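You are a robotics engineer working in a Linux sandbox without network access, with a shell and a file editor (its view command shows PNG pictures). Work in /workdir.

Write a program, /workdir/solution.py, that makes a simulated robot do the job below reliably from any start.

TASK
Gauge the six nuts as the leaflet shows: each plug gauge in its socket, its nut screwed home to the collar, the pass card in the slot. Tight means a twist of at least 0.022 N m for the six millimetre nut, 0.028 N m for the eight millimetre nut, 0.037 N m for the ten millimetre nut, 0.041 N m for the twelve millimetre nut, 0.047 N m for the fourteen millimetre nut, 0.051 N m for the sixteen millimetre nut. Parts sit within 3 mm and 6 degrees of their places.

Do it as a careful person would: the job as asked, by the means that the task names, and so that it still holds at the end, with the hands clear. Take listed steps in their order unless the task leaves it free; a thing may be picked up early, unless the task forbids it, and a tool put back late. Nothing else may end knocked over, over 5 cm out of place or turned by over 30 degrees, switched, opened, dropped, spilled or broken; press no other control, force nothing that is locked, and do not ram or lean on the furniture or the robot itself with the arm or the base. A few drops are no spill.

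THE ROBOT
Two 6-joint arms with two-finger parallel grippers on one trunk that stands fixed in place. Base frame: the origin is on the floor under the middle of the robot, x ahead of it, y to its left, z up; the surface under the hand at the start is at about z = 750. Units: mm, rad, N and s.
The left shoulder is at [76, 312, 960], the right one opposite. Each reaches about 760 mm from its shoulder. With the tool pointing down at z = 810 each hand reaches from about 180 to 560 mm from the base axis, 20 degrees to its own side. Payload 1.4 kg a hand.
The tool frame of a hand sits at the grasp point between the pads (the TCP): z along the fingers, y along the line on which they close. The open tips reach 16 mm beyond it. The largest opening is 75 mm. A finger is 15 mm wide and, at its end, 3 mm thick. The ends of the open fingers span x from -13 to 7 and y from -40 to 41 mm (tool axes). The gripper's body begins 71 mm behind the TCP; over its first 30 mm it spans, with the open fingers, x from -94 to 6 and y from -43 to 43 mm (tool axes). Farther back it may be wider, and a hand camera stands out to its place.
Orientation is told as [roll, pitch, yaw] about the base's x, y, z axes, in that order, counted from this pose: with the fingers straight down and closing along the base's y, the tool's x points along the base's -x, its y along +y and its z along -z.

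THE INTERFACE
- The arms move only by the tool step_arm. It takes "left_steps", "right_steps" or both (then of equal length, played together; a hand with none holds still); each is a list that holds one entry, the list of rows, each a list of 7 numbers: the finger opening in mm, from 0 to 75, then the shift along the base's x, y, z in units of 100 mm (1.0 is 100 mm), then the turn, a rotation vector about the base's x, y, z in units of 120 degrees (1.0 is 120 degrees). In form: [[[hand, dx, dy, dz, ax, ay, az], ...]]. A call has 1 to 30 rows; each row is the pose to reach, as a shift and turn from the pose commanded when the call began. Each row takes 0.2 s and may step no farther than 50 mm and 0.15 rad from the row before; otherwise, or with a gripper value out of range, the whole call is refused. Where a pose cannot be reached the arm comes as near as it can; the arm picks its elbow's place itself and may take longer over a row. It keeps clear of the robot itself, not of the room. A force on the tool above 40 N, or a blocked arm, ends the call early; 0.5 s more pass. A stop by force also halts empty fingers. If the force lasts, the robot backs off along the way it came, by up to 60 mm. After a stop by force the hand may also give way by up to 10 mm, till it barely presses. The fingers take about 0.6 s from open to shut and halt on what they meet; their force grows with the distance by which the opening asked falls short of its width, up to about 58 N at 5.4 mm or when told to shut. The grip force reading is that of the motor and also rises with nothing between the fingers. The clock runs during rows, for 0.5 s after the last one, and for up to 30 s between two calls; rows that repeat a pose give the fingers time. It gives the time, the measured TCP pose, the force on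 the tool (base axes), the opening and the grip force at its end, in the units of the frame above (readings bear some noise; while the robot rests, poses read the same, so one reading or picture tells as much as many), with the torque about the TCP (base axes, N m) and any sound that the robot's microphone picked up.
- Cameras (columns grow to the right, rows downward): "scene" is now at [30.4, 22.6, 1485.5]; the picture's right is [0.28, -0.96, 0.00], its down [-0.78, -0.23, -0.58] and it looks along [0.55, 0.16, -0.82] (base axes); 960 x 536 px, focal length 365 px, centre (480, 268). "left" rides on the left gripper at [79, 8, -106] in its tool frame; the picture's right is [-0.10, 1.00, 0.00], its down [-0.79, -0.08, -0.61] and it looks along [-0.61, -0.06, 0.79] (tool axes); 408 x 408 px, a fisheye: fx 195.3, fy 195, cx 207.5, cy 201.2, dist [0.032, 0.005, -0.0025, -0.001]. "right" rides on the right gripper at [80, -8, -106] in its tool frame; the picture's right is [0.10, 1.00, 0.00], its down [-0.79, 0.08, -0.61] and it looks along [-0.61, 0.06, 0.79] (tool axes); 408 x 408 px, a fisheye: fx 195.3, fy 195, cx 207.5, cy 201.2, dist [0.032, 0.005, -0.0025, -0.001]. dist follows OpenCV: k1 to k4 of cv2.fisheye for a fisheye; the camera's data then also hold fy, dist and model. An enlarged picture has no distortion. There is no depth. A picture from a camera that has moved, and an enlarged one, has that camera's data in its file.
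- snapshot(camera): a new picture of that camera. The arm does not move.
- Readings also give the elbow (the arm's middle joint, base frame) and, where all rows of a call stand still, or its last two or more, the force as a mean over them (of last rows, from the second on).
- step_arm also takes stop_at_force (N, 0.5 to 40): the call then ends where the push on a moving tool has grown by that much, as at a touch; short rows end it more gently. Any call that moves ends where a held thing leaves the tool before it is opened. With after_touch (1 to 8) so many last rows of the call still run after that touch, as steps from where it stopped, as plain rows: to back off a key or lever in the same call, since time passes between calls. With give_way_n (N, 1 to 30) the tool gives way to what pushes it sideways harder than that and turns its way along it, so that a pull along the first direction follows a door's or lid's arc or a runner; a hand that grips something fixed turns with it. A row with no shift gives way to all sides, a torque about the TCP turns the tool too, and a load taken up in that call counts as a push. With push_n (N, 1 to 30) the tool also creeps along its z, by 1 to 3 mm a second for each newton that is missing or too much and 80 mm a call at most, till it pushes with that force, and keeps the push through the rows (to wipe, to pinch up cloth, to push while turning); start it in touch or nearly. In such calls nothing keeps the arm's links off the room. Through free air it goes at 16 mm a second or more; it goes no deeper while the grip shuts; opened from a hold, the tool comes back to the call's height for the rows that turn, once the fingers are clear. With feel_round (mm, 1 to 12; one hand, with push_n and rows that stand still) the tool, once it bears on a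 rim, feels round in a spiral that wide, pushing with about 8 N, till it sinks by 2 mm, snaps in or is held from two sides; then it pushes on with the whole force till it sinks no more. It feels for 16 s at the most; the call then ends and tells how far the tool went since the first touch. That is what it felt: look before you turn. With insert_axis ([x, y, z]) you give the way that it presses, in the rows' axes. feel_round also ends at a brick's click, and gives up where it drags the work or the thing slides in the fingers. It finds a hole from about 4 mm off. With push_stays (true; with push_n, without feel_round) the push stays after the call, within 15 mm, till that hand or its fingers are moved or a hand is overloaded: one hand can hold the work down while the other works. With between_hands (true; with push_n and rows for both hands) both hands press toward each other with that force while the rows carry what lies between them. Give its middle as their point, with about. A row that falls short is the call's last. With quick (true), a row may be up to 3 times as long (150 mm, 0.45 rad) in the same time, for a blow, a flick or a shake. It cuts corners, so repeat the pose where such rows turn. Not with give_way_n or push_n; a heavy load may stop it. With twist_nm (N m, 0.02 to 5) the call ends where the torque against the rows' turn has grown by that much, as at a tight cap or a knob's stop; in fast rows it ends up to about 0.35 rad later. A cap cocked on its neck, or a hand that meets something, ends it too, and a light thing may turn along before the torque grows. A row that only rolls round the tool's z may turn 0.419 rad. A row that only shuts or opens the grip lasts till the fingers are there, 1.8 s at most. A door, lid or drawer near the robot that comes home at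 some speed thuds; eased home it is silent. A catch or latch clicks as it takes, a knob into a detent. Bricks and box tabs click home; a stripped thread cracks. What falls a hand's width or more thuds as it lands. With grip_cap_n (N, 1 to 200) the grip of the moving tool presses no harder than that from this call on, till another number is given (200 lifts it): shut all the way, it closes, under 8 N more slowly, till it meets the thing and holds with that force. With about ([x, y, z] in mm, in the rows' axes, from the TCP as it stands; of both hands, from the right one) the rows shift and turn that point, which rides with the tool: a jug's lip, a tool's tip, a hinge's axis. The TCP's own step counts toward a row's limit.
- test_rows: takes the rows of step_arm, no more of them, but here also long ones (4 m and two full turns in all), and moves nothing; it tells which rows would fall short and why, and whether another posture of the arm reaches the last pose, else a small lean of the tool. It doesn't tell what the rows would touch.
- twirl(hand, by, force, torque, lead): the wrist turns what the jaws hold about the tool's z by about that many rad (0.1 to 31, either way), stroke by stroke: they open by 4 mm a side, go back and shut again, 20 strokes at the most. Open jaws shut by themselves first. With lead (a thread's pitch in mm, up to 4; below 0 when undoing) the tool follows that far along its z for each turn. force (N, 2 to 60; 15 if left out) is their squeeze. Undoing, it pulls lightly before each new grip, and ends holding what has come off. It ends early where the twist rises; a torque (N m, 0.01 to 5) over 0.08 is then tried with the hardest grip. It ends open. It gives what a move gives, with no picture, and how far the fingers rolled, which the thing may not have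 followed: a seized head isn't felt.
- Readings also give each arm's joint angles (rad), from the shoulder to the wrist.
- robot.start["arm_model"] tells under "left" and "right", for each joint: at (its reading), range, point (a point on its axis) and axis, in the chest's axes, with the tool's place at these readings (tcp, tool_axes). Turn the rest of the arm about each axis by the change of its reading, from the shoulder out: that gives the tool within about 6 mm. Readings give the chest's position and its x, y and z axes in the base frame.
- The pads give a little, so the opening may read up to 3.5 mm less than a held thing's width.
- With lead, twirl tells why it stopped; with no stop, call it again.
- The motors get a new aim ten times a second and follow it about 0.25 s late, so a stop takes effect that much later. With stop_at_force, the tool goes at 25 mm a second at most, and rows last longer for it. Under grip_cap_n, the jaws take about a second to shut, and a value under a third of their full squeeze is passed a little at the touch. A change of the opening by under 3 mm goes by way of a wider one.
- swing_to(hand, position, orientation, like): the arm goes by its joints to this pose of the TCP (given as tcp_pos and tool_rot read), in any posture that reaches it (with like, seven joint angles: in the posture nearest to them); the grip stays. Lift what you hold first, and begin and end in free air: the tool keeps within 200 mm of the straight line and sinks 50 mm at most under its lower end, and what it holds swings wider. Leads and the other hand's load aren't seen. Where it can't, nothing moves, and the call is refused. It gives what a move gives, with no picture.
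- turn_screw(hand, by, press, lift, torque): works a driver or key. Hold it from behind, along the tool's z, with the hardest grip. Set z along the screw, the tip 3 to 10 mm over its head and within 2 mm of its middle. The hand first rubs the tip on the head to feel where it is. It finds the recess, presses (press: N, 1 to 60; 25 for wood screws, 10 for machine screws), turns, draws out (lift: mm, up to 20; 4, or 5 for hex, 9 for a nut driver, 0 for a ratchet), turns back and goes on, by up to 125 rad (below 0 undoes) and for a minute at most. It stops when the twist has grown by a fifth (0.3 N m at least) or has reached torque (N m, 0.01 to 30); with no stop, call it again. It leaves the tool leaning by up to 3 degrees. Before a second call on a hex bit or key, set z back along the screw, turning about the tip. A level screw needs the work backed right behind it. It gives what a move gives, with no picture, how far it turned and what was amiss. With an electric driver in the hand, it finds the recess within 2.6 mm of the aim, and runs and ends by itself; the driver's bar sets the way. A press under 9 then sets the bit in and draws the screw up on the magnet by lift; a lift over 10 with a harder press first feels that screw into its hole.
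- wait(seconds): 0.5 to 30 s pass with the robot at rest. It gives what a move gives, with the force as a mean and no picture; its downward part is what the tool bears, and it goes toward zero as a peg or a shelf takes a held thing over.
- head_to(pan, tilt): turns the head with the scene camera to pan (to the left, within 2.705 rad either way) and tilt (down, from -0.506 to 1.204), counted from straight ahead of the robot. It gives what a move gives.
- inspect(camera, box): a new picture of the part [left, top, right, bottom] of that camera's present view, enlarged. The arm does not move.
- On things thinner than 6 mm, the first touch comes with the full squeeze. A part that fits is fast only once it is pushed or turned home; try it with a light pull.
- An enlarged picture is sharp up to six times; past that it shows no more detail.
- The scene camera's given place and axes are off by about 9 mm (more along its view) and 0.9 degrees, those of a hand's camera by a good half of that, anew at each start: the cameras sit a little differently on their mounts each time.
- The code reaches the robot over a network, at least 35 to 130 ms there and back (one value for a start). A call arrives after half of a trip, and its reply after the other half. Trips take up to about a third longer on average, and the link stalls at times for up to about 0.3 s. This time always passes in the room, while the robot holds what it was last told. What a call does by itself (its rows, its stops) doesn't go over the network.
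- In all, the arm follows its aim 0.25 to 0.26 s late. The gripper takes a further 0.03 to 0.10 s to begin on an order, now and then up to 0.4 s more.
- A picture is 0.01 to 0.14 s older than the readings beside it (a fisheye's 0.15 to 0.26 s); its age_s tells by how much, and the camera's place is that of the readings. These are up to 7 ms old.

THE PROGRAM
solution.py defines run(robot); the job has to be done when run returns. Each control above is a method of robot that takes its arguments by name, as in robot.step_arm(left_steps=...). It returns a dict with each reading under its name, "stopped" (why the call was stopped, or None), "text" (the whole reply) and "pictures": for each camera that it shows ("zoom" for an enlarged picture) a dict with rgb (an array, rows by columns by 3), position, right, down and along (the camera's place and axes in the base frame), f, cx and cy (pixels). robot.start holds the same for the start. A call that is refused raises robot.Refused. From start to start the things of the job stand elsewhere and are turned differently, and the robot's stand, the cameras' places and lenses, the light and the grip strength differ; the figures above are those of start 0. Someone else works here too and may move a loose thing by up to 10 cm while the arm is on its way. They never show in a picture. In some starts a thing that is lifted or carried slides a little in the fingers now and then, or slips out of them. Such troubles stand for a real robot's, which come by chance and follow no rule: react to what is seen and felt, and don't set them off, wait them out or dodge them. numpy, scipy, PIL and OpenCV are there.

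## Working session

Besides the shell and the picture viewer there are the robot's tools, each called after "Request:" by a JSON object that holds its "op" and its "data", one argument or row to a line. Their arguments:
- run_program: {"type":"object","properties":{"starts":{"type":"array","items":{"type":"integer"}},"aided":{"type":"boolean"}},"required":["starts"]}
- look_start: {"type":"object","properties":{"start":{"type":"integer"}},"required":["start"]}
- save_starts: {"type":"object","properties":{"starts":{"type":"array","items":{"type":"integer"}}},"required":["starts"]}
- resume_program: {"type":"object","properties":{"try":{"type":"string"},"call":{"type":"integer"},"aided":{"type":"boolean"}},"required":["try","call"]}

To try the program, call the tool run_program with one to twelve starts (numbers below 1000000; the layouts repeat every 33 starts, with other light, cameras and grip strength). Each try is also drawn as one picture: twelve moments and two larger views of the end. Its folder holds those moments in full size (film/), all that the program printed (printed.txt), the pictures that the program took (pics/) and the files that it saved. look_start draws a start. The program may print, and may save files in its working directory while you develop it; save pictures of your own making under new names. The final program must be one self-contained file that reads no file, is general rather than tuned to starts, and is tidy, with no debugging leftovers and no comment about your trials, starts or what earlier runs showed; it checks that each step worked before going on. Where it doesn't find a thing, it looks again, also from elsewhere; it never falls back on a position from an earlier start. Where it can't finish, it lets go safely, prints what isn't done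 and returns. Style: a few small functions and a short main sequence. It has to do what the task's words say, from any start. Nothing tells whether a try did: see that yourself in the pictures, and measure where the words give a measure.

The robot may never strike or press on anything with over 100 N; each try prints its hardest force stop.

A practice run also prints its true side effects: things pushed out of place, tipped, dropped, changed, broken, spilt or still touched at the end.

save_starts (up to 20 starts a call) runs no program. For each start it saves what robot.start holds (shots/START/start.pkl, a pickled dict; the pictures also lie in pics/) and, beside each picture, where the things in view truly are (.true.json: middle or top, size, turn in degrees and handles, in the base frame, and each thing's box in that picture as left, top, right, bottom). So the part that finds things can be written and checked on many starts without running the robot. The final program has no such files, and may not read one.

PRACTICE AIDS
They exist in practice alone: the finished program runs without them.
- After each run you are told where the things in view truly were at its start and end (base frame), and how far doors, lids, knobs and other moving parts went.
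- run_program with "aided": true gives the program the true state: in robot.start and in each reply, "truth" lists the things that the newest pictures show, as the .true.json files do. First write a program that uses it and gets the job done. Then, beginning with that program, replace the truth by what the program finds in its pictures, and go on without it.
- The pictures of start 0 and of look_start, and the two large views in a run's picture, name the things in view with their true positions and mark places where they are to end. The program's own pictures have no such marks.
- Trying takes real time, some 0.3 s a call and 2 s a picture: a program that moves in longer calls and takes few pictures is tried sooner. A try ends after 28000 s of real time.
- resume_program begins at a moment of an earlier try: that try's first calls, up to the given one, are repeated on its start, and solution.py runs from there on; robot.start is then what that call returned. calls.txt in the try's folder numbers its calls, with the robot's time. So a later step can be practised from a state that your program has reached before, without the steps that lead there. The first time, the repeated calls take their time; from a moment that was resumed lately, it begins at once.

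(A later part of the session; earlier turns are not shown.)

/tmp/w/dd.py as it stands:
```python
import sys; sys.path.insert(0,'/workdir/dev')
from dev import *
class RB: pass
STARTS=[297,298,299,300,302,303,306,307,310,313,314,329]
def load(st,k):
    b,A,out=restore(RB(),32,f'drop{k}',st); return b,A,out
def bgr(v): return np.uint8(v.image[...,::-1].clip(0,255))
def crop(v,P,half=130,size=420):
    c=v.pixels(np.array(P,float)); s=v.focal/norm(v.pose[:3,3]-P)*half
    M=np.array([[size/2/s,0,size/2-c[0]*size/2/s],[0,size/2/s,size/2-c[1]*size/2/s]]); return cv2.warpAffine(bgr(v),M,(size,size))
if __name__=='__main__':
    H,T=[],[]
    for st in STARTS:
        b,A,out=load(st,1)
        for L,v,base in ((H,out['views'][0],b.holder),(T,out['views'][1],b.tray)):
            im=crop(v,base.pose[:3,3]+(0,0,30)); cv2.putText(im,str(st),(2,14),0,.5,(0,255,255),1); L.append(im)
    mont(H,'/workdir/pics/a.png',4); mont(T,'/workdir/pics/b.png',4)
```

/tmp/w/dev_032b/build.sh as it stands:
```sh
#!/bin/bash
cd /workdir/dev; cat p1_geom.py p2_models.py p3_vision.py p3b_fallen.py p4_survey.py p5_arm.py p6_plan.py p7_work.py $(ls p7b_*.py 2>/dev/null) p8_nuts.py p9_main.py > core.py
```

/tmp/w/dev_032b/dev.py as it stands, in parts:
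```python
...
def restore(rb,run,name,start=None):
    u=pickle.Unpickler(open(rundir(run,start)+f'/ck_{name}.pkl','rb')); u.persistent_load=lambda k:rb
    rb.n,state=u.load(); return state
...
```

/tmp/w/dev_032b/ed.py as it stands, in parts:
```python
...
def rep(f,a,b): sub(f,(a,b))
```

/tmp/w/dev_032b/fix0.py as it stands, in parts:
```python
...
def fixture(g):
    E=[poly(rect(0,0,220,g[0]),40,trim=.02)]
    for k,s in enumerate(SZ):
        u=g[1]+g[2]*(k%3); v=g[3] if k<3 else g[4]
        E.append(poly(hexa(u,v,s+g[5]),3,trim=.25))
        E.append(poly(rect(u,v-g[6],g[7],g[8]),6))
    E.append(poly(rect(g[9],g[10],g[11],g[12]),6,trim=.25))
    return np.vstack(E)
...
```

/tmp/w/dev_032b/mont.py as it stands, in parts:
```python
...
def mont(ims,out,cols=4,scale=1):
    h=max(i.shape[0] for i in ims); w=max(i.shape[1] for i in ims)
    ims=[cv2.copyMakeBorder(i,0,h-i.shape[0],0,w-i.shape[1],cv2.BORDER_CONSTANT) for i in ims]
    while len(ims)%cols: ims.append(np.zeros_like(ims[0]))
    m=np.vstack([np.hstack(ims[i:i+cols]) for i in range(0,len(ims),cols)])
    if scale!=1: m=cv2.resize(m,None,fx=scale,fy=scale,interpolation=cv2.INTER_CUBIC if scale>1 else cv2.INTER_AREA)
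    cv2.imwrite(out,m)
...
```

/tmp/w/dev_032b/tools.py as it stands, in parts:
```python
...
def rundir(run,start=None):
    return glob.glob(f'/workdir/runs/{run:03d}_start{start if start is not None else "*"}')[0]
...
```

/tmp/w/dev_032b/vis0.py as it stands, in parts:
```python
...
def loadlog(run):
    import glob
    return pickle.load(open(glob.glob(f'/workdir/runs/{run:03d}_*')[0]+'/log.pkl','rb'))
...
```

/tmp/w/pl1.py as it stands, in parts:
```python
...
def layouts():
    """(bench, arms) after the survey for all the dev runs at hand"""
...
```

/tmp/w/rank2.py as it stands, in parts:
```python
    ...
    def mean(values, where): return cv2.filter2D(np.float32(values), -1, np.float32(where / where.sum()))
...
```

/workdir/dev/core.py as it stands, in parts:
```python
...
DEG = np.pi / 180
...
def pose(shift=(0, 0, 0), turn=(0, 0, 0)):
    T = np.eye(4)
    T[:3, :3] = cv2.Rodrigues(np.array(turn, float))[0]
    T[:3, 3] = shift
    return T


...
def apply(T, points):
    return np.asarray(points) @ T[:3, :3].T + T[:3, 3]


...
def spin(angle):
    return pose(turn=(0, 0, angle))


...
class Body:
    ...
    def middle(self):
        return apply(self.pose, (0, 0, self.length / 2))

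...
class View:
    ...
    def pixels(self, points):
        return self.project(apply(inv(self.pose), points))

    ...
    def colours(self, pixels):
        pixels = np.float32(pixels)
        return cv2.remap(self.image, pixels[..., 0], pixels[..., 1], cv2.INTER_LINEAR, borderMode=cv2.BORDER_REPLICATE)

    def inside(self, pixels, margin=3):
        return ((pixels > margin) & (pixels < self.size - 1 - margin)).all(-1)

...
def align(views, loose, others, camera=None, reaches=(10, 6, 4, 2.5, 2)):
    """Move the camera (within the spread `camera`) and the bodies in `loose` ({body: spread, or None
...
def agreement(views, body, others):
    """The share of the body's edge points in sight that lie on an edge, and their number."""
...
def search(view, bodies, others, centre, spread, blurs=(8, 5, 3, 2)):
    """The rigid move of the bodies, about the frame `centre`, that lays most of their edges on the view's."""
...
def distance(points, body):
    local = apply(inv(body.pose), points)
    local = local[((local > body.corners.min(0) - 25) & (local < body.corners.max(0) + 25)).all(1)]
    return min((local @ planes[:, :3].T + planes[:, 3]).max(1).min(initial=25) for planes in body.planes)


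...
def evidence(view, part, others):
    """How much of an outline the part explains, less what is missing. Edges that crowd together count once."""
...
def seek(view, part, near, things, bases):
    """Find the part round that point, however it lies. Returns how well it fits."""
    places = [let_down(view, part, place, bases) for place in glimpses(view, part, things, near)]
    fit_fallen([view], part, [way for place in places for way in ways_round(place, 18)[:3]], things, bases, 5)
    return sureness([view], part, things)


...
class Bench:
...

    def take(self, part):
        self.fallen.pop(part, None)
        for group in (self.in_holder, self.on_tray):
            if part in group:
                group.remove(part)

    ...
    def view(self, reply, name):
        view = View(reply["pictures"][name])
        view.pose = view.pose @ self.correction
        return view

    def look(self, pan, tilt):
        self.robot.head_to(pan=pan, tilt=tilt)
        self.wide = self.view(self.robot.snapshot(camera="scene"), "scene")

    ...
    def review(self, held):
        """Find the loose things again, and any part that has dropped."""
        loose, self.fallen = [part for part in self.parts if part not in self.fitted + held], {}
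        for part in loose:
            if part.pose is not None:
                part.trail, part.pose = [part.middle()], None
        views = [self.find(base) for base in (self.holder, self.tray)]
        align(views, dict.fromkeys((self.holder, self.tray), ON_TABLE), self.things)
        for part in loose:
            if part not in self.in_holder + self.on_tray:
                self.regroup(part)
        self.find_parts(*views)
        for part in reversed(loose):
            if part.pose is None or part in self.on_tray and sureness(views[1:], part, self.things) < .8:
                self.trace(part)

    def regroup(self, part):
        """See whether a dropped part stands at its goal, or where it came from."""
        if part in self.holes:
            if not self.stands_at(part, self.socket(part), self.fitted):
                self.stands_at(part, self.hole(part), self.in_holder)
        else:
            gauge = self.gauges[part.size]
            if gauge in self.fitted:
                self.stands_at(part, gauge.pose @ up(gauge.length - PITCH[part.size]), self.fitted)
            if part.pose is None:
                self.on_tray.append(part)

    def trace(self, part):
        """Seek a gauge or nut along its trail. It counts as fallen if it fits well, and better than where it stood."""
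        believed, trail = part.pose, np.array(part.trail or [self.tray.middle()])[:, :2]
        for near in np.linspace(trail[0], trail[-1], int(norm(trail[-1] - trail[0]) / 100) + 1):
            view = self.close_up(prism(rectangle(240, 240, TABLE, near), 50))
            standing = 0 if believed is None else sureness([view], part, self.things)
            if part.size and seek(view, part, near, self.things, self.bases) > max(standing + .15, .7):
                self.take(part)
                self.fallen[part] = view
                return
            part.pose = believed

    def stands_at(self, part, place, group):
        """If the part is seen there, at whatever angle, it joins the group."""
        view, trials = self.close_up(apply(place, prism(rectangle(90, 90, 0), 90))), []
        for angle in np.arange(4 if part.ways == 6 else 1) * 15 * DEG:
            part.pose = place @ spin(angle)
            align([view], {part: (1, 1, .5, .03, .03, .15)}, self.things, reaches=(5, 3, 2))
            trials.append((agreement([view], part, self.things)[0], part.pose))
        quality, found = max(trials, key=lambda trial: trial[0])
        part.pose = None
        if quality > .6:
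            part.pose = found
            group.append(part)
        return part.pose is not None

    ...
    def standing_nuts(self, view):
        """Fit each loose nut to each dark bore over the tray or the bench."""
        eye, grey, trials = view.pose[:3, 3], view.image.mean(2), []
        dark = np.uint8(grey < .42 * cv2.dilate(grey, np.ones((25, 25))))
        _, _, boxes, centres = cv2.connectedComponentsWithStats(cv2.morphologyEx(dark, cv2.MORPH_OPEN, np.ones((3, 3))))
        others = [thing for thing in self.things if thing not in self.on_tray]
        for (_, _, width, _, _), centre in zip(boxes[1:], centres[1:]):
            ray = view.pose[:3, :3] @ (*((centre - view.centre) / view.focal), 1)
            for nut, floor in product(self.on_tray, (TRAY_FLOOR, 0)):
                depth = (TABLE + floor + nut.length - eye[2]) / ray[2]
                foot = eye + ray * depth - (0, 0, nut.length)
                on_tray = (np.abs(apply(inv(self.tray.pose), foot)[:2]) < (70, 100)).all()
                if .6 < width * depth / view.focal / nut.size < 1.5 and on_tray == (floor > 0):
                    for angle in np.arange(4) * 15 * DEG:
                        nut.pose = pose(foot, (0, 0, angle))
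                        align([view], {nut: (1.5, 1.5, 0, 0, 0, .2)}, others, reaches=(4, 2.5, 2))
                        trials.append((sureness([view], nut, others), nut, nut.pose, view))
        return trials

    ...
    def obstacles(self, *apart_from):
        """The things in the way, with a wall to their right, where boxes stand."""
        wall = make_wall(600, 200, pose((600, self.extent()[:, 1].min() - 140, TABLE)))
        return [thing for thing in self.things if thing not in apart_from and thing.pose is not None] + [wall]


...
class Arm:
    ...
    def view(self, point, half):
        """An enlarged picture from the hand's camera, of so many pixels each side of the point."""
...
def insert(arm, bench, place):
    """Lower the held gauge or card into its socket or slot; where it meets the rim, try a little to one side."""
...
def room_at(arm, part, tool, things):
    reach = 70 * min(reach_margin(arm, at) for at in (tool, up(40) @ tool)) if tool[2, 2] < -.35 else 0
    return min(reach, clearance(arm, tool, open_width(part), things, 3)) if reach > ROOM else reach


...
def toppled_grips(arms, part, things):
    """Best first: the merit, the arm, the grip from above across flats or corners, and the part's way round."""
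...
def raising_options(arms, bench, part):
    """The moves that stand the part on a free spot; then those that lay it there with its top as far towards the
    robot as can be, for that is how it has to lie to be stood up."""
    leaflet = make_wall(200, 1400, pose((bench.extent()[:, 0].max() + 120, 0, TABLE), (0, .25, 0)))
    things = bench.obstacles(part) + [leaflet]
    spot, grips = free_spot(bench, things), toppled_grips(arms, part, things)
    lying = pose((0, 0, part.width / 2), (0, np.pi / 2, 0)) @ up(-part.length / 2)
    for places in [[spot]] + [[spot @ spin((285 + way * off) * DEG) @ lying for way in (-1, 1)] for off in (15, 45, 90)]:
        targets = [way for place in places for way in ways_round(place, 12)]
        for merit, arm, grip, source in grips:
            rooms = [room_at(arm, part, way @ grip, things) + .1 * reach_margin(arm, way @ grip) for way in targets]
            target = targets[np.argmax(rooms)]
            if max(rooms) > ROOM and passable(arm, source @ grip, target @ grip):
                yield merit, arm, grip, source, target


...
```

```bash
cd /workdir/runs; for s in 300:162:176 300:399:428 300:713:820 303:1009:1030; do IFS=: read a b c <<<$s; echo == $a; awk -v b=$b -v c=$c '$1>=b && $1<=c' 034_start$a/dbg.txt | grep "SEEK\|FALLEN\|PLAN\|Mishap\|refit\|sight" | cut -c1-190; done; ls 034_start300/*seek.jpg 034_start303/*seek.jpg | head -40; cat /workdir/dev/mont.py
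```

```text
== 300
162 Mishap: DROPPED M12 gauge
174   SEEK M12 gauge [495.6 168.0] q0.89 [378.6 41.1 758.5] tilt 90 true [392.0, 50.0, 758.0] yaw 104.0 tilt 90 13s
174    review M12 gauge FALLEN [378.6 41.1 758.5] tilt 90 true [392.0, 50.0, 758.0] yaw 104.0 tilt 90
174 Mishap: there is no room to move the M12 gauge
== 300
399   SEEK M12 gauge [378.7 44.2] q0.89 [378.8 41.2 758.5] tilt 90 true [392.0, 50.0, 758.0] yaw 104.0 tilt 90 14s
399    review M12 gauge FALLEN [378.8 41.2 758.5] tilt 90 true [392.0, 50.0, 758.0] yaw 104.0 tilt 90
399 Mishap: there is no room to move the M12 gauge
406   SEEK M12 gauge [378.8 41.2] q0.88 [378.6 44.1 758.5] tilt 90 true [392.0, 50.0, 758.0] yaw 104.0 tilt 90 13s
406    review M12 gauge FALLEN [378.6 44.1 758.5] tilt 90 true [392.0, 50.0, 758.0] yaw 104.0 tilt 90
406 Mishap: there is no room to move the M12 gauge
413   SEEK M12 gauge [378.6 44.1] q0.91 [378.7 44.1 758.5] tilt 90 true [392.0, 50.0, 758.0] yaw 104.0 tilt 90 12s
413    review M12 gauge FALLEN [378.7 44.1 758.5] tilt 90 true [392.0, 50.0, 758.0] yaw 104.0 tilt 90
413 Mishap: there is no room to move the M12 gauge
420   SEEK M6 nut [298.7 -452.7] q0.84 [300.2 -460.3 762.0] tilt 0 true [318.0, -448.0, 762.0] yaw -78.0 tilt 0 11s
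421   SEEK M12 gauge [378.7 44.1] q0.87 [379.8 38.2 758.5] tilt 90 true [392.0, 50.0, 758.0] yaw 104.0 tilt 90 13s
421    review M12 gauge FALLEN [379.8 38.2 758.5] tilt 90 true [392.0, 50.0, 758.0] yaw 104.0 tilt 90
421 Mishap: there is no room to move the M12 gauge
428   SEEK M12 gauge [379.8 38.2] q0.92 [379.6 38.2 758.5] tilt 90 true [392.0, 50.0, 758.0] yaw 104.0 tilt 90 13s
428    review M12 gauge FALLEN [379.6 38.2 758.5] tilt 90 true [392.0, 50.0, 758.0] yaw 104.0 tilt 90
428 Mishap: there is no room to move the M12 gauge
== 300
713 Mishap: DROPPED M10 nut
729   SEEK M10 nut [414.2 -374.6] q0.35 [519.8 -416.3 767.2] tilt 39 true [457.0, -149.0, 791.0] yaw 136.0 tilt 90 12s
730   SEEK M10 nut [408.1 -250.0] q0.43 [494.7 -242.9 787.1] tilt 82 true [457.0, -149.0, 791.0] yaw 136.0 tilt 90 12s
731   SEEK M12 gauge [378.9 41.2] q0.91 [378.5 41.0 758.5] tilt 90 true [392.0, 50.0, 758.0] yaw 104.0 tilt 90 15s
731    review M12 gauge FALLEN [378.5 41.0 758.5] tilt 90 true [392.0, 50.0, 758.0] yaw 104.0 tilt 90
732 PLAN M10 nut right lean 28 h 24 calls 1 t 1021.5 target up 1.0 down 0.88
736   sight r fixture [0.2 0.9 -2.4 0.4 -0.1 -0.3] q0.97 n90
736     refit M10 nut q0.31 [-6.7 2.9 0.0 0.0 0.0 -39.0] at [589.5 -290.6 765.0] true [457.0, -149.0, 791.0] yaw 136.0 tilt 90
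736 Mishap: the M10 nut is not where it was
752   SEEK M10 nut [589.5 -290.6] q0.77 [619.3 -302.3 763.6] tilt 63 true [457.0, -149.0, 791.0] yaw 136.0 tilt 90 12s
753   SEEK M12 gauge [378.5 41.0] q0.87 [378.6 44.1 758.5] tilt 90 true [392.0, 50.0, 758.0] yaw 104.0 tilt 90 14s
753    review M12 gauge FALLEN [378.6 44.1 758.5] tilt 90 true [392.0, 50.0, 758.0] yaw 104.0 tilt 90
753    review M10 nut FALLEN [619.3 -302.3 763.6] tilt 63 true [457.0, -149.0, 791.0] yaw 136.0 tilt 90
753 Mishap: there is no room to move the M10 nut
765   SEEK M10 nut [619.3 -302.3] q0.59 [603.4 -291.3 758.5] tilt 90 true [457.0, -149.0, 791.0] yaw 136.0 tilt 90 10s
766   SEEK M12 gauge [378.6 44.1] q0.92 [378.5 44.1 758.5] tilt 90 true [392.0, 50.0, 758.0] yaw 104.0 tilt 90 14s
766    review M12 gauge FALLEN [378.5 44.1 758.5] tilt 90 true [392.0, 50.0, 758.0] yaw 104.0 tilt 90
767 PLAN M10 nut right lean 28 h 24 calls 1 t 1089.4 target up 1.0 down 0.88
771   sight r fixture [-0.0 0.1 -0.1 -0.1 -0.1 -0.0] q1.00 n3
771     refit M10 nut q0.39 [-1.7 -0.0 0.0 0.0 0.0 4.2] at [591.3 -305.3 765.0] true [457.0, -149.0, 791.0] yaw 136.0 tilt 90
771 Mishap: the M10 nut is not where it was
786   SEEK M10 nut [591.3 -305.3] q0.78 [624.8 -312.6 766.0] tilt 55 true [457.0, -149.0, 791.0] yaw 136.0 tilt 90 11s
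787   SEEK M12 gauge [378.5 44.1] q0.89 [379.6 38.2 758.5] tilt 90 true [392.0, 50.0, 758.0] yaw 104.0 tilt 90 14s
787    review M12 gauge FALLEN [379.6 38.2 758.5] tilt 90 true [392.0, 50.0, 758.0] yaw 104.0 tilt 90
787    review M10 nut FALLEN [624.8 -312.6 766.0] tilt 55 true [457.0, -149.0, 791.0] yaw 136.0 tilt 90
787 Mishap: there is no room to move the M10 nut
799   SEEK M10 nut [624.8 -312.6] q0.56 [624.1 -310.9 767.3] tilt 33 true [457.0, -149.0, 791.0] yaw 136.0 tilt 90 11s
800   SEEK M12 gauge [379.6 38.2] q0.92 [379.7 38.2 758.5] tilt 90 true [392.0, 50.0, 758.0] yaw 104.0 tilt 90 13s
800    review M12 gauge FALLEN [379.7 38.2 758.5] tilt 90 true [392.0, 50.0, 758.0] yaw 104.0 tilt 90
801 PLAN M10 nut right lean 32 h 24 calls 1 t 1181.0 target up 1.0 down 0.85
805   sight r fixture [-0.1 0.0 -0.1 0.0 0.0 -0.0] q0.00 n0
805     refit M10 nut q0.57 [-4.5 -2.9 0.0 0.0 0.0 64.4] at [598.3 -297.4 765.0] true [457.0, -149.0, 791.0] yaw 136.0 tilt 90
806 PLAN M10 nut right lean 28 h 24 calls 1 t 1257.0 target up 1.0 down 0.88
810   sight r fixture [0.1 -0.0 0.1 0.0 0.1 0.0] q0.00 n0
810     refit M10 nut q0.53 [0.5 0.8 0.0 0.0 0.0 -5.9] at [599.0 -296.8 765.0] true [457.0, -149.0, 791.0] yaw 136.0 tilt 90
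820   sight r fixture [-0.1 -0.1 -0.1 0.0 -0.1 0.0] q1.00 n1
820     refit M10 nut q0.22 [1.3 -0.4 0.0 0.0 0.0 0.6] at [600.0 -297.7 765.0] true [457.0, -149.0, 791.0] yaw 136.0 tilt 90
820 Mishap: the M10 nut is not where it was
== 303
1009 Mishap: there is no room to move the M16 nut
1023   SEEK M16 nut [582.2 -433.0] q0.92 [584.7 -434.0 766.3] tilt 89 true [571.0, -443.0, 765.0] yaw -40.0 tilt 90 12s
1023    review M16 nut FALLEN [584.7 -434.0 766.3] tilt 89 true [571.0, -443.0, 765.0] yaw -40.0 tilt 90
1023 Mishap: there is no room to move the M16 nut
1029   SEEK M16 nut [584.7 -434.0] q0.87 [582.4 -435.7 766.7] tilt 90 true [571.0, -443.0, 765.0] yaw -40.0 tilt 90 12s
1029    review M16 nut FALLEN [582.4 -435.7 766.7] tilt 90 true [571.0, -443.0, 765.0] yaw -40.0 tilt 90
1029 Mishap: there is no room to move the M16 nut
034_start300/v0174seek.jpg
034_start300/v0181seek.jpg
034_start300/v0249seek.jpg
034_start300/v0256seek.jpg
034_start300/v0324seek.jpg
034_start300/v0331seek.jpg
034_start300/v0398seek.jpg
034_start300/v0399seek.jpg
034_start300/v0406seek.jpg
034_start300/v0413seek.jpg
034_start300/v0420seek.jpg
034_start300/v0421seek.jpg
034_start300/v0428seek.jpg
034_start300/v0570seek.jpg
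034_start300/v0729seek.jpg
034_start300/v0730seek.jpg
034_start300/v0731seek.jpg
034_start300/v0752seek.jpg
034_start300/v0753seek.jpg
034_start300/v0765seek.jpg
034_start300/v0766seek.jpg
034_start300/v0786seek.jpg
034_start300/v0787seek.jpg
034_start300/v0799seek.jpg
034_start300/v0800seek.jpg
034_start303/v0327seek.jpg
034_start303/v0383seek.jpg
034_start303/v0442seek.jpg
034_start303/v0667seek.jpg
034_start303/v0668seek.jpg
034_start303/v0678seek.jpg
034_start303/v0751seek.jpg
034_start303/v0757seek.jpg
034_start303/v0797seek.jpg
034_start303/v0798seek.jpg
034_start303/v0865seek.jpg
034_start303/v0866seek.jpg
034_start303/v0937seek.jpg
034_start303/v0943seek.jpg
034_start303/v1023seek.jpg
import sys,cv2,numpy as np,glob,os
def mont(ims,out,cols=4,scale=1):
    h=max(i.shape[0] for i in ims); w=max(i.shape[1] for i in ims)
    ims=[cv2.copyMakeBorder(i,0,h-i.shape[0],0,w-i.shape[1],cv2.BORDER_CONSTANT) for i in ims]
    while len(ims)%cols: ims.append(np.zeros_like(ims[0]))
    m=np.vstack([np.hstack(ims[i:i+cols]) for i in range(0,len(ims),cols)])
    if scale!=1: m=cv2.resize(m,None,fx=scale,fy=scale,interpolation=cv2.INTER_CUBIC if scale>1 else cv2.INTER_AREA)
    cv2.imwrite(out,m)
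if __name__=='__main__':
    run=sys.argv[1]; cols=int(sys.argv[2]); scale=float(sys.argv[3])
    d=glob.glob(f'/workdir/runs/{int(run):03d}_*')[0]
    ims=[]
    for n in sys.argv[4:]:
        f=glob.glob(f'{d}/pics/{int(n):03d}_*.png')[0]
        im=cv2.imread(f); cv2.putText(im,n,(2,12),0,.45,(0,255,255),1); ims.append(im)
    mont(ims,'/workdir/pics/a.png',cols,scale)
```

```bash
cd /workdir/dev; python3 - <<'E'
from mont import *
L=[cv2.imread('/workdir/runs/'+f) for f in ('034_start300/v0399seek.jpg','034_start300/v0730seek.jpg','034_start300/v0752seek.jpg','034_start303/v1023seek.jpg')]
L=[cv2.resize(i,(760,int(760*i.shape[0]/i.shape[1]))) for i in L]
mont(L,'/workdir/pics/a.png',2)
E
cd /tmp/w; cat > e1.py <<'E'
from dd import *
for st,tag in ((300,'review399'),(303,'review1023')):
    b,A=restore(RB(),34,tag,st)
    for part in b.fallen:
        things=b.obstacles(part); G=toppled_grips(A,part,things)
        print(st,part.name,part.middle(),part.pose[:3,2],len(G),[(round(g[0],1),g[1].name) for g in G[:3]])
        for t in things:
            print('   without',t.name,len(toppled_grips(A,part,[u for u in things if u is not t]))) if distance(part.middle()[None],t)<25 or t.name in('wall','tray','fixture','holder') else 0
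        print('  nothing',len(toppled_grips(A,part,[b.card])))
        core.ROOM=-3
        G=toppled_grips(A,part,things); print([(round(room_at(g[1],part,g[3]@g[2],things),1),g[1].name) for g in G[:5]]); core.ROOM=2.5
E
python3 e1.py
```

```text
300 M12 gauge [378.77  41.15 758.5 ] [-0.97 -0.23  0.  ] 0 []
   without fixture 0
   without holder 75
   without tray 0
   without wall 0
  nothing 75
[(np.float64(-1.6), 'right'), (np.float64(-1.7), 'left'), (np.float64(-1.7), 'left'), (np.float64(-1.7), 'right'), (np.float64(-1.5), 'left')]
303 M16 nut [ 584.7  -434.03  766.31] [-0.63 -0.78  0.01] 0 []
   without fixture 0
   without holder 0
   without tray 33
   without wall 0
  nothing 119
[(np.float64(-1.3), 'right'), (np.float64(-1.2), 'right'), (np.float64(-1.3), 'right'), (np.float64(-1.2), 'right'), (np.float64(-1.3), 'right')]
```

View /workdir/pics/a.png

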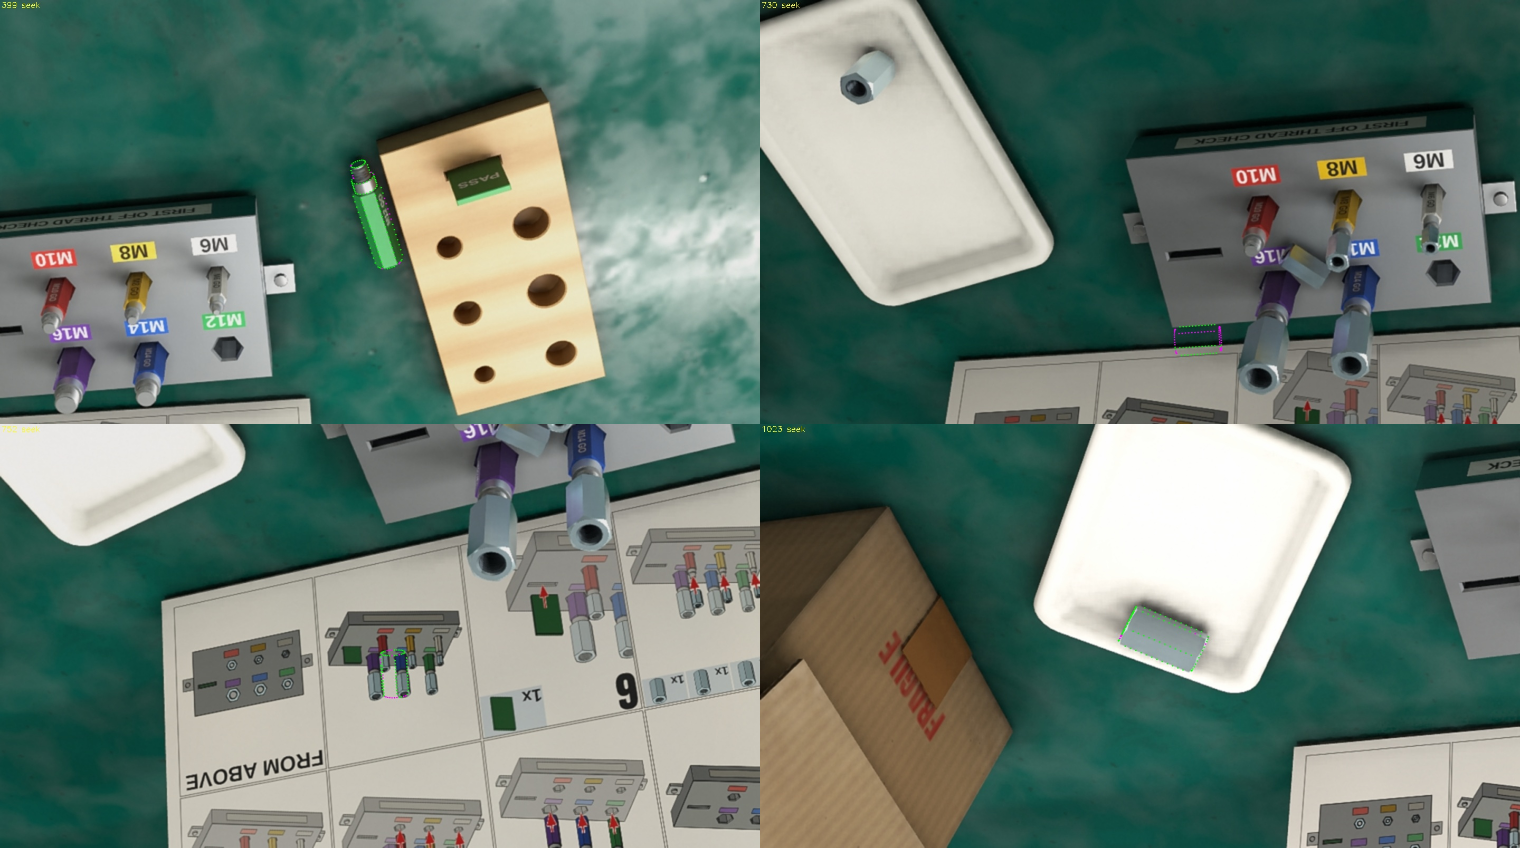

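```bash
cd /tmp/w; cat > e2.py <<'E'
from dd import *
import re
for d in sorted(glob.glob('/workdir/runs/034_start*')):
    st=int(d.split('start')[1])
    for l in open(d+'/dbg.txt'):
        m=re.search(r'^(\d+)\s+SEEK (M\d+ \w+) \[(.*?)\] q([\d.]+) \[(.*?)\] tilt (\d+) true \[(.*?)\] yaw \S+ tilt (\S+)',l)
        if m:
            p=np.array(m[5].split(),float); t=np.array(m[7].split(','),float); q=float(m[4]); e=norm(p-t)
            if e>24 or q<.78: print(st,m[1],m[2],'q',q,'err %.0f'%e,p,m[6],m[8])
L=pickle.load(open('/tmp/w/layouts.pkl','rb')); print(type(L), type(list(L.values())[0]) if isinstance(L,dict) else type(L[0]))
E
python3 e2.py; sed -n 1,25p pl3.py; grep -h "leaflet middle" -r /workdir/runs/03[014]_*/*.txt 2>/dev/null | head -2
```

```text
297 113 M6 nut q 0.76 err 12 [ 438.1 -293.1  763.2] 16 0
297 170 M6 nut q 0.72 err 13 [ 437.2 -292.5  764.4] 17 0
297 235 M6 nut q 0.73 err 13 [ 437.4 -292.6  763.9] 20 0
297 648 M6 nut q 0.77 err 12 [ 438.1 -292.6  763.2] 18 0
300 729 M10 nut q 0.35 err 276 [ 519.8 -416.3  767.2] 39 90
300 730 M10 nut q 0.43 err 101 [ 494.7 -242.9  787.1] 82 90
300 752 M10 nut q 0.77 err 225 [ 619.3 -302.3  763.6] 63 90
300 765 M10 nut q 0.59 err 207 [ 603.4 -291.3  758.5] 90 90
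300 786 M10 nut q 0.78 err 236 [ 624.8 -312.6  766. ] 55 90
300 799 M10 nut q 0.56 err 234 [ 624.1 -310.9  767.3] 33 90
302 811 M8 nut q 0.76 err 13 [ 499.2 -282.3  765. ] 0 0
307 536 M14 nut q 0.55 err 224 [ 589.4 -396.2  777.4] 57 8
307 537 M14 nut q 0.47 err 180 [ 602.  -336.2  775.5] 64 8
307 546 M14 nut q 0.55 err 516 [ 571.3 -733.8  773.1] 40 8
307 547 M6 nut q 0.74 err 15 [ 529.  -424.1  762.8] 13 0
307 618 M14 nut q 0.68 err 533 [ 581.6 -756.3  772.1] 39 8
307 627 M14 nut q 0.66 err 519 [ 573.6 -738.4  773.5] 32 8
307 663 M14 nut q 0.61 err 199 [689.3 -70.3 761.1] 88 8
307 672 M14 nut q 0.52 err 330 [ 449.5 -151.5  781.3] 89 8
307 681 M14 nut q 0.6 err 517 [ 572.9 -736.1  767.6] 76 8
307 748 M14 nut q 0.52 err 14 [ 750.4 -249.7  772.6] 9 8
307 757 M14 nut q 0.62 err 514 [ 568.5 -730.4  771. ] 41 8
307 830 M14 nut q 0.53 err 531 [ 578.3 -752.7  772.9] 41 8
307 839 M14 nut q 0.55 err 56 [ 812.2 -230.1  761. ] 90 8
307 848 M14 nut q 0.47 err 56 [ 812.2 -230.1  761. ] 90 8
307 857 M14 nut q 0.75 err 53 [ 813.1 -238.7  764. ] 84 8
307 867 M14 nut q 0.6 err 84 [ 841.3 -225.3  764.4] 85 8
313 1269 M8 nut q 0.68 err 7 [ 401.3 -102.9  762. ] 0 0
314 178 M12 gauge q 0.91 err 36 [609.8 185.5 783.7] 91 90
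332 520 M12 nut q 0.74 err 3 [ 341.9 -314.9  762.5] 90 90
332 928 M10 nut q 0.5 err 901 [ 450.  -258.8  774.5] 90 90
332 937 M10 nut q 0.56 err 902 [ 448.9 -260.3  774.5] 90 90
332 957 M10 nut q 0.69 err 871 [ 710.8 -234.1  767.6] 41 90
332 977 M10 nut q 0.83 err 869 [ 812.  -194.5  766.9] 41 90
332 987 M10 nut q 0.84 err 869 [ 810.2 -194.3  767.2] 32 90
<class 'dict'> <class 'tuple'>
import sys
old=sys.argv[1]=='old'
import importlib.util, types
if old:
    spec=importlib.util.spec_from_file_location('core','/tmp/w/solution_031.py'); m=importlib.util.module_from_spec(spec); sys.modules['core']=m; spec.loader.exec_module(m)
from plan_all import *
L=pickle.load(open('layouts.pkl','rb'))
for k,(b,A) in L.items():
    if not old and k!=14:
        assert all(b.base_near(p.pose) is b.holder for p in b.in_holder) and all(b.base_near(p.pose) is b.tray for p in b.on_tray),k
        assert all(b.base_near(b.socket(p)) is b.fixture for p in b.in_holder)
    print(k,' '.join(plan(b,A)),flush=True)
```

```bash
cd /tmp/w; cat > e3.py <<'E'
# stands_at for nuts: true and false cases in the logged close-ups
from dd import *
import multiprocessing as mp
def one(st):
    log=loadlog(34,st); out=[]
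    tags=sorted(int(os.path.basename(f)[9:-4]) for f in glob.glob(rundir(34,st)+'/ck_review*.pkl'))
    for tag in tags:
        b,A=restore(RB(),34,f'review{tag}',st)
        truth={}
        for n in range(tag,0,-1):
            if log[n][0]=='head_to': break
        for k in range(n,tag+1):
            for t in log[k][2].get('truth') or []: truth[t['name']]=t
        for k in range(n,tag+1):
            if log[k][0]!='inspect': continue
            box=log[k][1]['box']
            if box[2]-box[0]>110: continue
            v=b.view(log[k][2],'zoom')
            for size,nut in b.nuts.items():
                g=b.gauges[size]
                if g not in b.fitted: continue
                place=g.pose@up(g.length-PITCH[size])
                if not v.inside(v.pixels(apply(place,nut.corners)),8).all(): continue
                t=truth.get(WORDS[size]+' millimetre nut')
                if t is None: continue
                keep=nut.pose; T=[]
                for a in np.arange(4)*15*DEG:
                    nut.pose=place@spin(a); align([v],{nut:(1,1,.5,.03,.03,.15)},b.things,reaches=(5,3,2))
                    T.append((agreement([v],nut,b.things)[0],evidence(v,nut,b.things),v.colours(v.pixels(apply(nut.pose,[[(0,0,nut.length)]])))[0,0].mean()))
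                nut.pose=keep
                out.append((st,k,size,t['centre'][2]>830,*np.round(max(T),2)))
    return out
with mp.Pool(2) as p: R=sum(p.map(one,[297,298,299,300,302,303,306,307,310,313,314,332]),[])
for size in SIZES:
    for on in (0,1):
        r=[x for x in R if x[2]==size and x[3]==on]
        if r: print(size,on,len(r),'q',np.percentile([x[4] for x in r],(0,10,50,90,100)),'ev',np.percentile([x[5] for x in r],(0,50,100)),'grey',np.percentile([x[6] for x in r],(0,50,100)))
E
OMP_NUM_THREADS=1 python3 e3.py
```

```text
6 0 68 q [0.41 0.46 0.56 0.66 0.7 ] ev [-0.13 -0.01  0.16] grey [ 30.43 139.07 231.58]
6 1 55 q [0.35 0.56 0.87 0.95 0.96] ev [-0.18  0.29  0.44] grey [ 18.07  31.35 166.92]
8 0 107 q [0.21 0.37 0.46 0.57 0.67] ev [-0.25 -0.13  0.02] grey [ 25.28  73.19 146.38]
8 1 39 q [0.43 0.55 0.87 0.92 0.94] ev [-0.1   0.32  0.46] grey [13.07 22.69 56.49]
10 0 115 q [0.19 0.26 0.35 0.55 0.68] ev [-0.33 -0.22  0.  ] grey [ 41.7  115.91 173.4 ]
10 1 24 q [0.6  0.67 0.91 0.94 0.95] ev [0.06 0.36 0.47] grey [10.15 15.98 23.59]
12 0 18 q [0.16 0.2  0.29 0.38 0.4 ] ev [-0.38 -0.3  -0.26] grey [ 12.78  42.01 198.51]
12 1 73 q [0.57 0.69 0.89 0.95 0.97] ev [0.02 0.37 0.52] grey [ 5.6  19.76 30.43]
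14 0 50 q [0.18 0.24 0.34 0.38 0.45] ev [-0.37 -0.24 -0.15] grey [ 33.   137.53 224.05]
14 1 73 q [0.35 0.48 0.88 0.95 0.96] ev [-0.26  0.34  0.45] grey [10.51 18.62 51.99]
16 0 62 q [0.14 0.19 0.24 0.33 0.41] ev [-0.41 -0.33 -0.25] grey [ 32.61 187.44 248.31]
16 1 51 q [0.41 0.63 0.82 0.94 0.97] ev [-0.16  0.27  0.49] grey [ 8.   18.93 47.41]
```

```bash
cd /workdir/dev; python3 - <<'E'
from ed import *
f='p4_survey.py'
rep(f,'''    def take(self, part):''','''    def is_open(self, point):
        """Whether a loose part can be there: not inside a block, nor as far back as the leaflet."""
        room = min(distance([point], base) for base in (self.fixture, self.holder))
        return room > 0 and point[0] < self.fixture.pose[0, 3] + 140

    def take(self, part):''')
rep(f,'''            if part not in self.in_holder + self.on_tray:
                self.regroup(part)''','''            if part.origin is not None or part not in self.in_holder + self.on_tray:
                self.regroup(part)''')
rep(f,'''        """See whether a dropped part stands at its goal, or where it came from."""
''','''        """See whether a dropped part stands at its goal, or where it came from."""
        self.take(part)
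''')
rep(f,'''            if part.size and seek(view, part, near, self.things, self.bases) > max(standing + .15, .7):
''','''            lying = seek(view, part, near, self.things, self.bases) if part.size else 0
            if lying > max(standing + .15, .7) and self.is_open(part.middle()):
''')
rep(f,'''        if quality > .6:
            part.pose = found''','''        if quality > (.6 if part in self.holes else .75):  # a bare stud has some likeness to its nut
            part.pose = found''')
rep(f,'''                on_tray = (np.abs(apply(inv(self.tray.pose), foot)[:2]) < (70, 100)).all()
                if .6 < width * depth / view.focal / nut.size < 1.5 and on_tray == (floor > 0):
''','''                beyond = (np.abs(apply(inv(self.tray.pose), foot)[:2]) - (70, 100)).max()
                borne = beyond < 0 if floor else 0 < beyond < 110 and self.is_open(foot)
                if borne and .6 < width * depth / view.focal / nut.size < 1.5:
''')
rep('p7b_raise.py','''    for places in [[spot]] + [[spot @ spin((285 + way * off) * DEG) @ lying for way in (-1, 1)] for off in (15, 45, 90)]:
''','''    laid = [[spot @ spin((285 + way * off) * DEG) @ lying for way in (-1, 1)] for off in (15, 45, 90)]
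    for places in [[spot], *laid]:
''')
E
./build.sh; awk 'length>120{print FILENAME": "FNR}' core.py; python3 - <<'E'
import sys; sys.path.insert(0,'/tmp/w')
from dd import *
L=pickle.load(open('/tmp/w/layouts.pkl','rb'))
print(np.sort([apply(b.tray.pose,b.tray.corners)[:,0].max()-b.fixture.pose[0,3] for b,A in L.values()]).round())
print(np.sort([apply(b.holder.pose,b.holder.corners)[:,0].max()-b.fixture.pose[0,3] for b,A in L.values()]).round())
E
cd /workdir/runs; grep -h "WITHDRAW" 034_start*/dbg.txt | grep -o "('leaflet[^)]*)" | sort | uniq -c | head; awk '$1>=162 && $1<=215' 034_start314/dbg.txt | grep "SEEK\|FALLEN\|PLAN\|Mishap" | cut -c1-200
```

```text
[ -7.  -2.  -0.  21.  33.  39.  40.  41.  52.  53.  55.  55.  66.  67.  67.  68.  71.  74.  76.  79.  83.  84.  88.  90.  96.  97.  98. 100. 105. 106. 109. 126.]
[ 17.  20.  20.  21.  22.  25.  34.  34.  36.  40.  40.  48.  48.  51.  53.  55.  58.  60.  60.  60.  69.  81.  90.  96.  97. 105. 107. 112. 121. 122. 124. 127.]
      6 ('leaflet', [636.0, -216.0, 883.0], -91.0, 0)
      1 ('leaflet', [637.0, -216.0, 883.0], -91.0, 0)
      1 ('leaflet', [639.0, -218.0, 883.0], -91.0, 0)
      7 ('leaflet', [686.0, -51.0, 883.0], -91.0, 0)
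      1 ('leaflet', [696.0, -217.0, 883.0], -85.0, 0)
     10 ('leaflet', [717.0, -179.0, 883.0], -90.0, 0)
      6 ('leaflet', [718.0, 46.0, 883.0], -94.0, 0)
      6 ('leaflet', [719.0, 31.0, 883.0], -93.0, 0)
      1 ('leaflet', [724.0, -178.0, 883.0], -89.0, 0)
      1 ('leaflet', [732.0, -178.0, 883.0], -88.0, 0)
166 Mishap: DROPPED M12 gauge
178   SEEK M12 gauge [602.7 136.7] q0.91 [609.8 185.5 783.7] tilt 91 true [634.0, 181.0, 758.0] yaw 77.0 tilt 90 14s
178    review M12 gauge FALLEN [609.8 185.5 783.7] tilt 91 true [634.0, 181.0, 758.0] yaw 77.0 tilt 90
179 PLAN M12 gauge left lean 120 h 33 calls 1 t 222.8 target up 0.0 down 0.73
183     REFIT_FALLEN M12 gauge q0.82 [15.0 23.5 19.0 0.8 -0.6 3.7] [630.3 192.3 758.5] tilt 90 true [634.0, 181.0, 758.0] yaw 77.0 tilt 90
186 PLAN M12 gauge left lean 120 h 33 calls 3 t 268.4 target up 0.0 down 0.87
191     REFIT_FALLEN M12 gauge q0.86 [-0.3 0.5 0.1 0.3 0.2 -0.0] [630.5 192.7 758.5] tilt 90 true [634.0, 181.0, 758.0] yaw 77.0 tilt 90
```

```bash
cd /workdir/dev; python3 - <<'E'
import ast,re,collections
s=open('core.py').read(); t=ast.parse(s)
names=collections.Counter(re.findall(r'[A-Za-z_]\w*',s))
for n in ast.walk(t):
    if isinstance(n,(ast.FunctionDef,ast.ClassDef)) and names[n.name]<2: print('unused',n.name)
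    if isinstance(n,ast.Name) and isinstance(n.ctx,ast.Store) and names[n.id]<2: print('unused',n.id)
    if isinstance(n,ast.Attribute) and isinstance(n.ctx,ast.Store) and names[n.attr]<2: print('unused attr',n.attr)
    if isinstance(n,ast.FunctionDef):
        loads={x.id for x in ast.walk(n) if isinstance(x,ast.Name) and isinstance(x.ctx,ast.Load)}
        for a in n.args.args:
            if a.arg not in loads and a.arg!='self': print('unused arg',n.name,a.arg)
        for x in ast.walk(n):
            if isinstance(x,ast.Name) and isinstance(x.ctx,ast.Store) and x.id not in loads and x.id!='_': print('unused local',n.name,x.id)
        if n.end_lineno-n.lineno>24: print('long',n.name,n.end_lineno-n.lineno)
import builtins,core
for n in ast.walk(t):
    if isinstance(n,ast.FunctionDef):
        pass
import symtable
def walk(tb):
    for sy in tb.get_symbols():
        if sy.is_global() and sy.is_referenced() and not hasattr(core,sy.get_name()) and not hasattr(builtins,sy.get_name()): print('undefined',tb.get_name(),sy.get_name())
    for c in tb.get_children(): walk(c)
walk(symtable.symtable(s,'core','exec'))
print([m.start() for m in re.finditer(r'\n\n\n\n',s)], repr(s[-60:]), [s[:m.start()].count('\n') for m in re.finditer(r'[^\n]\n\n?(def|class) ',s)])
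E
cat > /tmp/w/e4.py <<'E'
# replay reviews of run 34 is not possible with changed calls; replay the plain survey of run 31 instead
from dd import *
import hooks
E
cat t_sur.py | head -30
```

```text
long align 32
undefined top v
undefined top u
[] ', ".join(undone) if undone else "All six nuts are gauged.")\n' [18, 239, 569, 1242]
import sys; sys.path.insert(0,'/workdir/dev')
from hooks import *
PICS[0]=False
class Cam:
    def __init__(s,log): s.P=[r for n,k,r in log if n in('snapshot','inspect') and k['camera']=='scene']; s.i=0
    def snapshot(s,**k): s.i=1; return s.P[0]
    def inspect(s,**k): s.i+=1; return s.P[s.i-1]
for run,sts in ((11,range(66,78)),(16,(99,100,101,102,103,105))):
  for st in sts:
    log=loadlog(run,st); c=Cam(log); b=Bench(c); t0=time.time(); b.survey()
    T={t['name']:t for r in c.P if r.get('truth') for t in r['truth']}
    rb=RB[0]=c; c.truth=list(T.values())
    def err(p):
        t=[t for n,t in T.items() if n.startswith(tname(p)) or p.name=='tray' and 'tray' in n]
        return apply(p.pose,(0,0,p.length/2))[:2]-t[0]['centre'][:2] if t and p.pose is not None else np.array([np.nan]*2)
    v=b.view(c.P[c.i-1],'zoom'); e=np.array([err(n) for n in b.on_tray])
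    print(st,'q%.2f'%agreement([v],b.tray,b.things)[0],'tray-nuts',err(b.tray)-e.mean(0),'nut spread',abs(e-e.mean(0)).max(0),'corr',vec(inv(View(c.P[0]['pictures']['scene']).pose)@b.correction@View(c.P[0]['pictures']['scene']).pose),'%.0fs'%(time.time()-t0))
    pickle.dump(dict((t.name,t.pose) for t in b.things),open(f'/tmp/w/lay{st}.pkl','wb'))
```

```bash
cd /tmp/w; cat > e5.py <<'E'
from dd import *
class Cam:
    def __init__(s,log,a,b): s.P=[(k,r) for n,k,r in log[a:b+1] if n=='inspect']; s.S=[r for n,k,r in log[a:b+1] if n=='snapshot']
    def head_to(s,**k): pass
    def snapshot(s,**k): return s.S[-1]
    def inspect(s,camera,box): return min(s.P,key=lambda p:norm(np.subtract(p[0]['box'],box)))[1]
st,tag=int(sys.argv[1]),int(sys.argv[2])
log=loadlog(34,st); b,A=restore(RB(),34,f'review{tag}',st)
n=max(k for k in range(tag) if log[k][0]=='head_to'); b.robot=Cam(log,n,tag)
part=b.nuts[6]
if part in b.fitted: b.fitted.remove(part); part.pose=None
b.look(0,0); b.review([None,None])
for t in b.parts: print(t.name,t in b.fitted,t in b.on_tray,t in b.fallen,None if t.pose is None else (t.middle().round(),t.pose[2,2].round(2)))
E
(python3 e5.py 307 663 > a.out 2>&1 &); python3 e5.py 297 793; sleep 20; cat a.out
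```

```text
pass card False False False (array([340., 189., 787.]), np.float64(1.0))
M6 gauge True False False (array([459.,  90., 794.]), np.float64(1.0))
M8 gauge True False False (array([459.,  35., 795.]), np.float64(1.0))
M10 gauge True False False (array([458., -20., 796.]), np.float64(1.0))
M12 gauge True False False (array([519.,  89., 796.]), np.float64(1.0))
M14 gauge True False False (array([518.,  35., 797.]), np.float64(1.0))
M16 gauge True False False (array([518., -21., 797.]), np.float64(1.0))
M6 nut False True False (array([ 531., -302.,  762.]), np.float64(1.0))
M8 nut False True False (array([ 497., -231.,  765.]), np.float64(1.0))
M10 nut False True False (array([ 529., -241.,  768.]), np.float64(1.0))
M12 nut True False False (array([519.,  90., 852.]), np.float64(1.0))
M14 nut True False False (array([519.,  35., 857.]), np.float64(1.0))
M16 nut True False False (array([518., -20., 861.]), np.float64(1.0))
pass card False False False (array([354., 107., 787.]), np.float64(1.0))
M6 gauge True False False (array([505., -52., 794.]), np.float64(1.0))
M8 gauge True False False (array([ 506., -108.,  795.]), np.float64(1.0))
M10 gauge True False False (array([ 506., -163.,  796.]), np.float64(1.0))
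M12 gauge True False False (array([565., -53., 796.]), np.float64(1.0))
M14 gauge True False False (array([ 565., -108.,  797.]), np.float64(1.0))
M16 gauge True False False (array([ 565., -162.,  797.]), np.float64(1.0))
M6 nut False False True (array([ 533., -418.,  760.]), np.float64(0.14))
M8 nut False True False (array([ 551., -345.,  765.]), np.float64(1.0))
M10 nut False True False (array([ 580., -359.,  768.]), np.float64(1.0))
M12 nut True False False (array([565., -53., 853.]), np.float64(1.0))
M14 nut False True False None
M16 nut True False False (array([ 565., -162.,  861.]), np.float64(1.0))
```

```bash
cd /workdir; cp dev/core.py solution.py; cp solution.py /tmp/w/solution_035.py; mkdir -p /tmp/w/dev_035; cp dev/p*.py /tmp/w/dev_035/; python3 -c "import solution; print(solution.run)"
```

```text
<function run at 0x7fcca9419da0>
```

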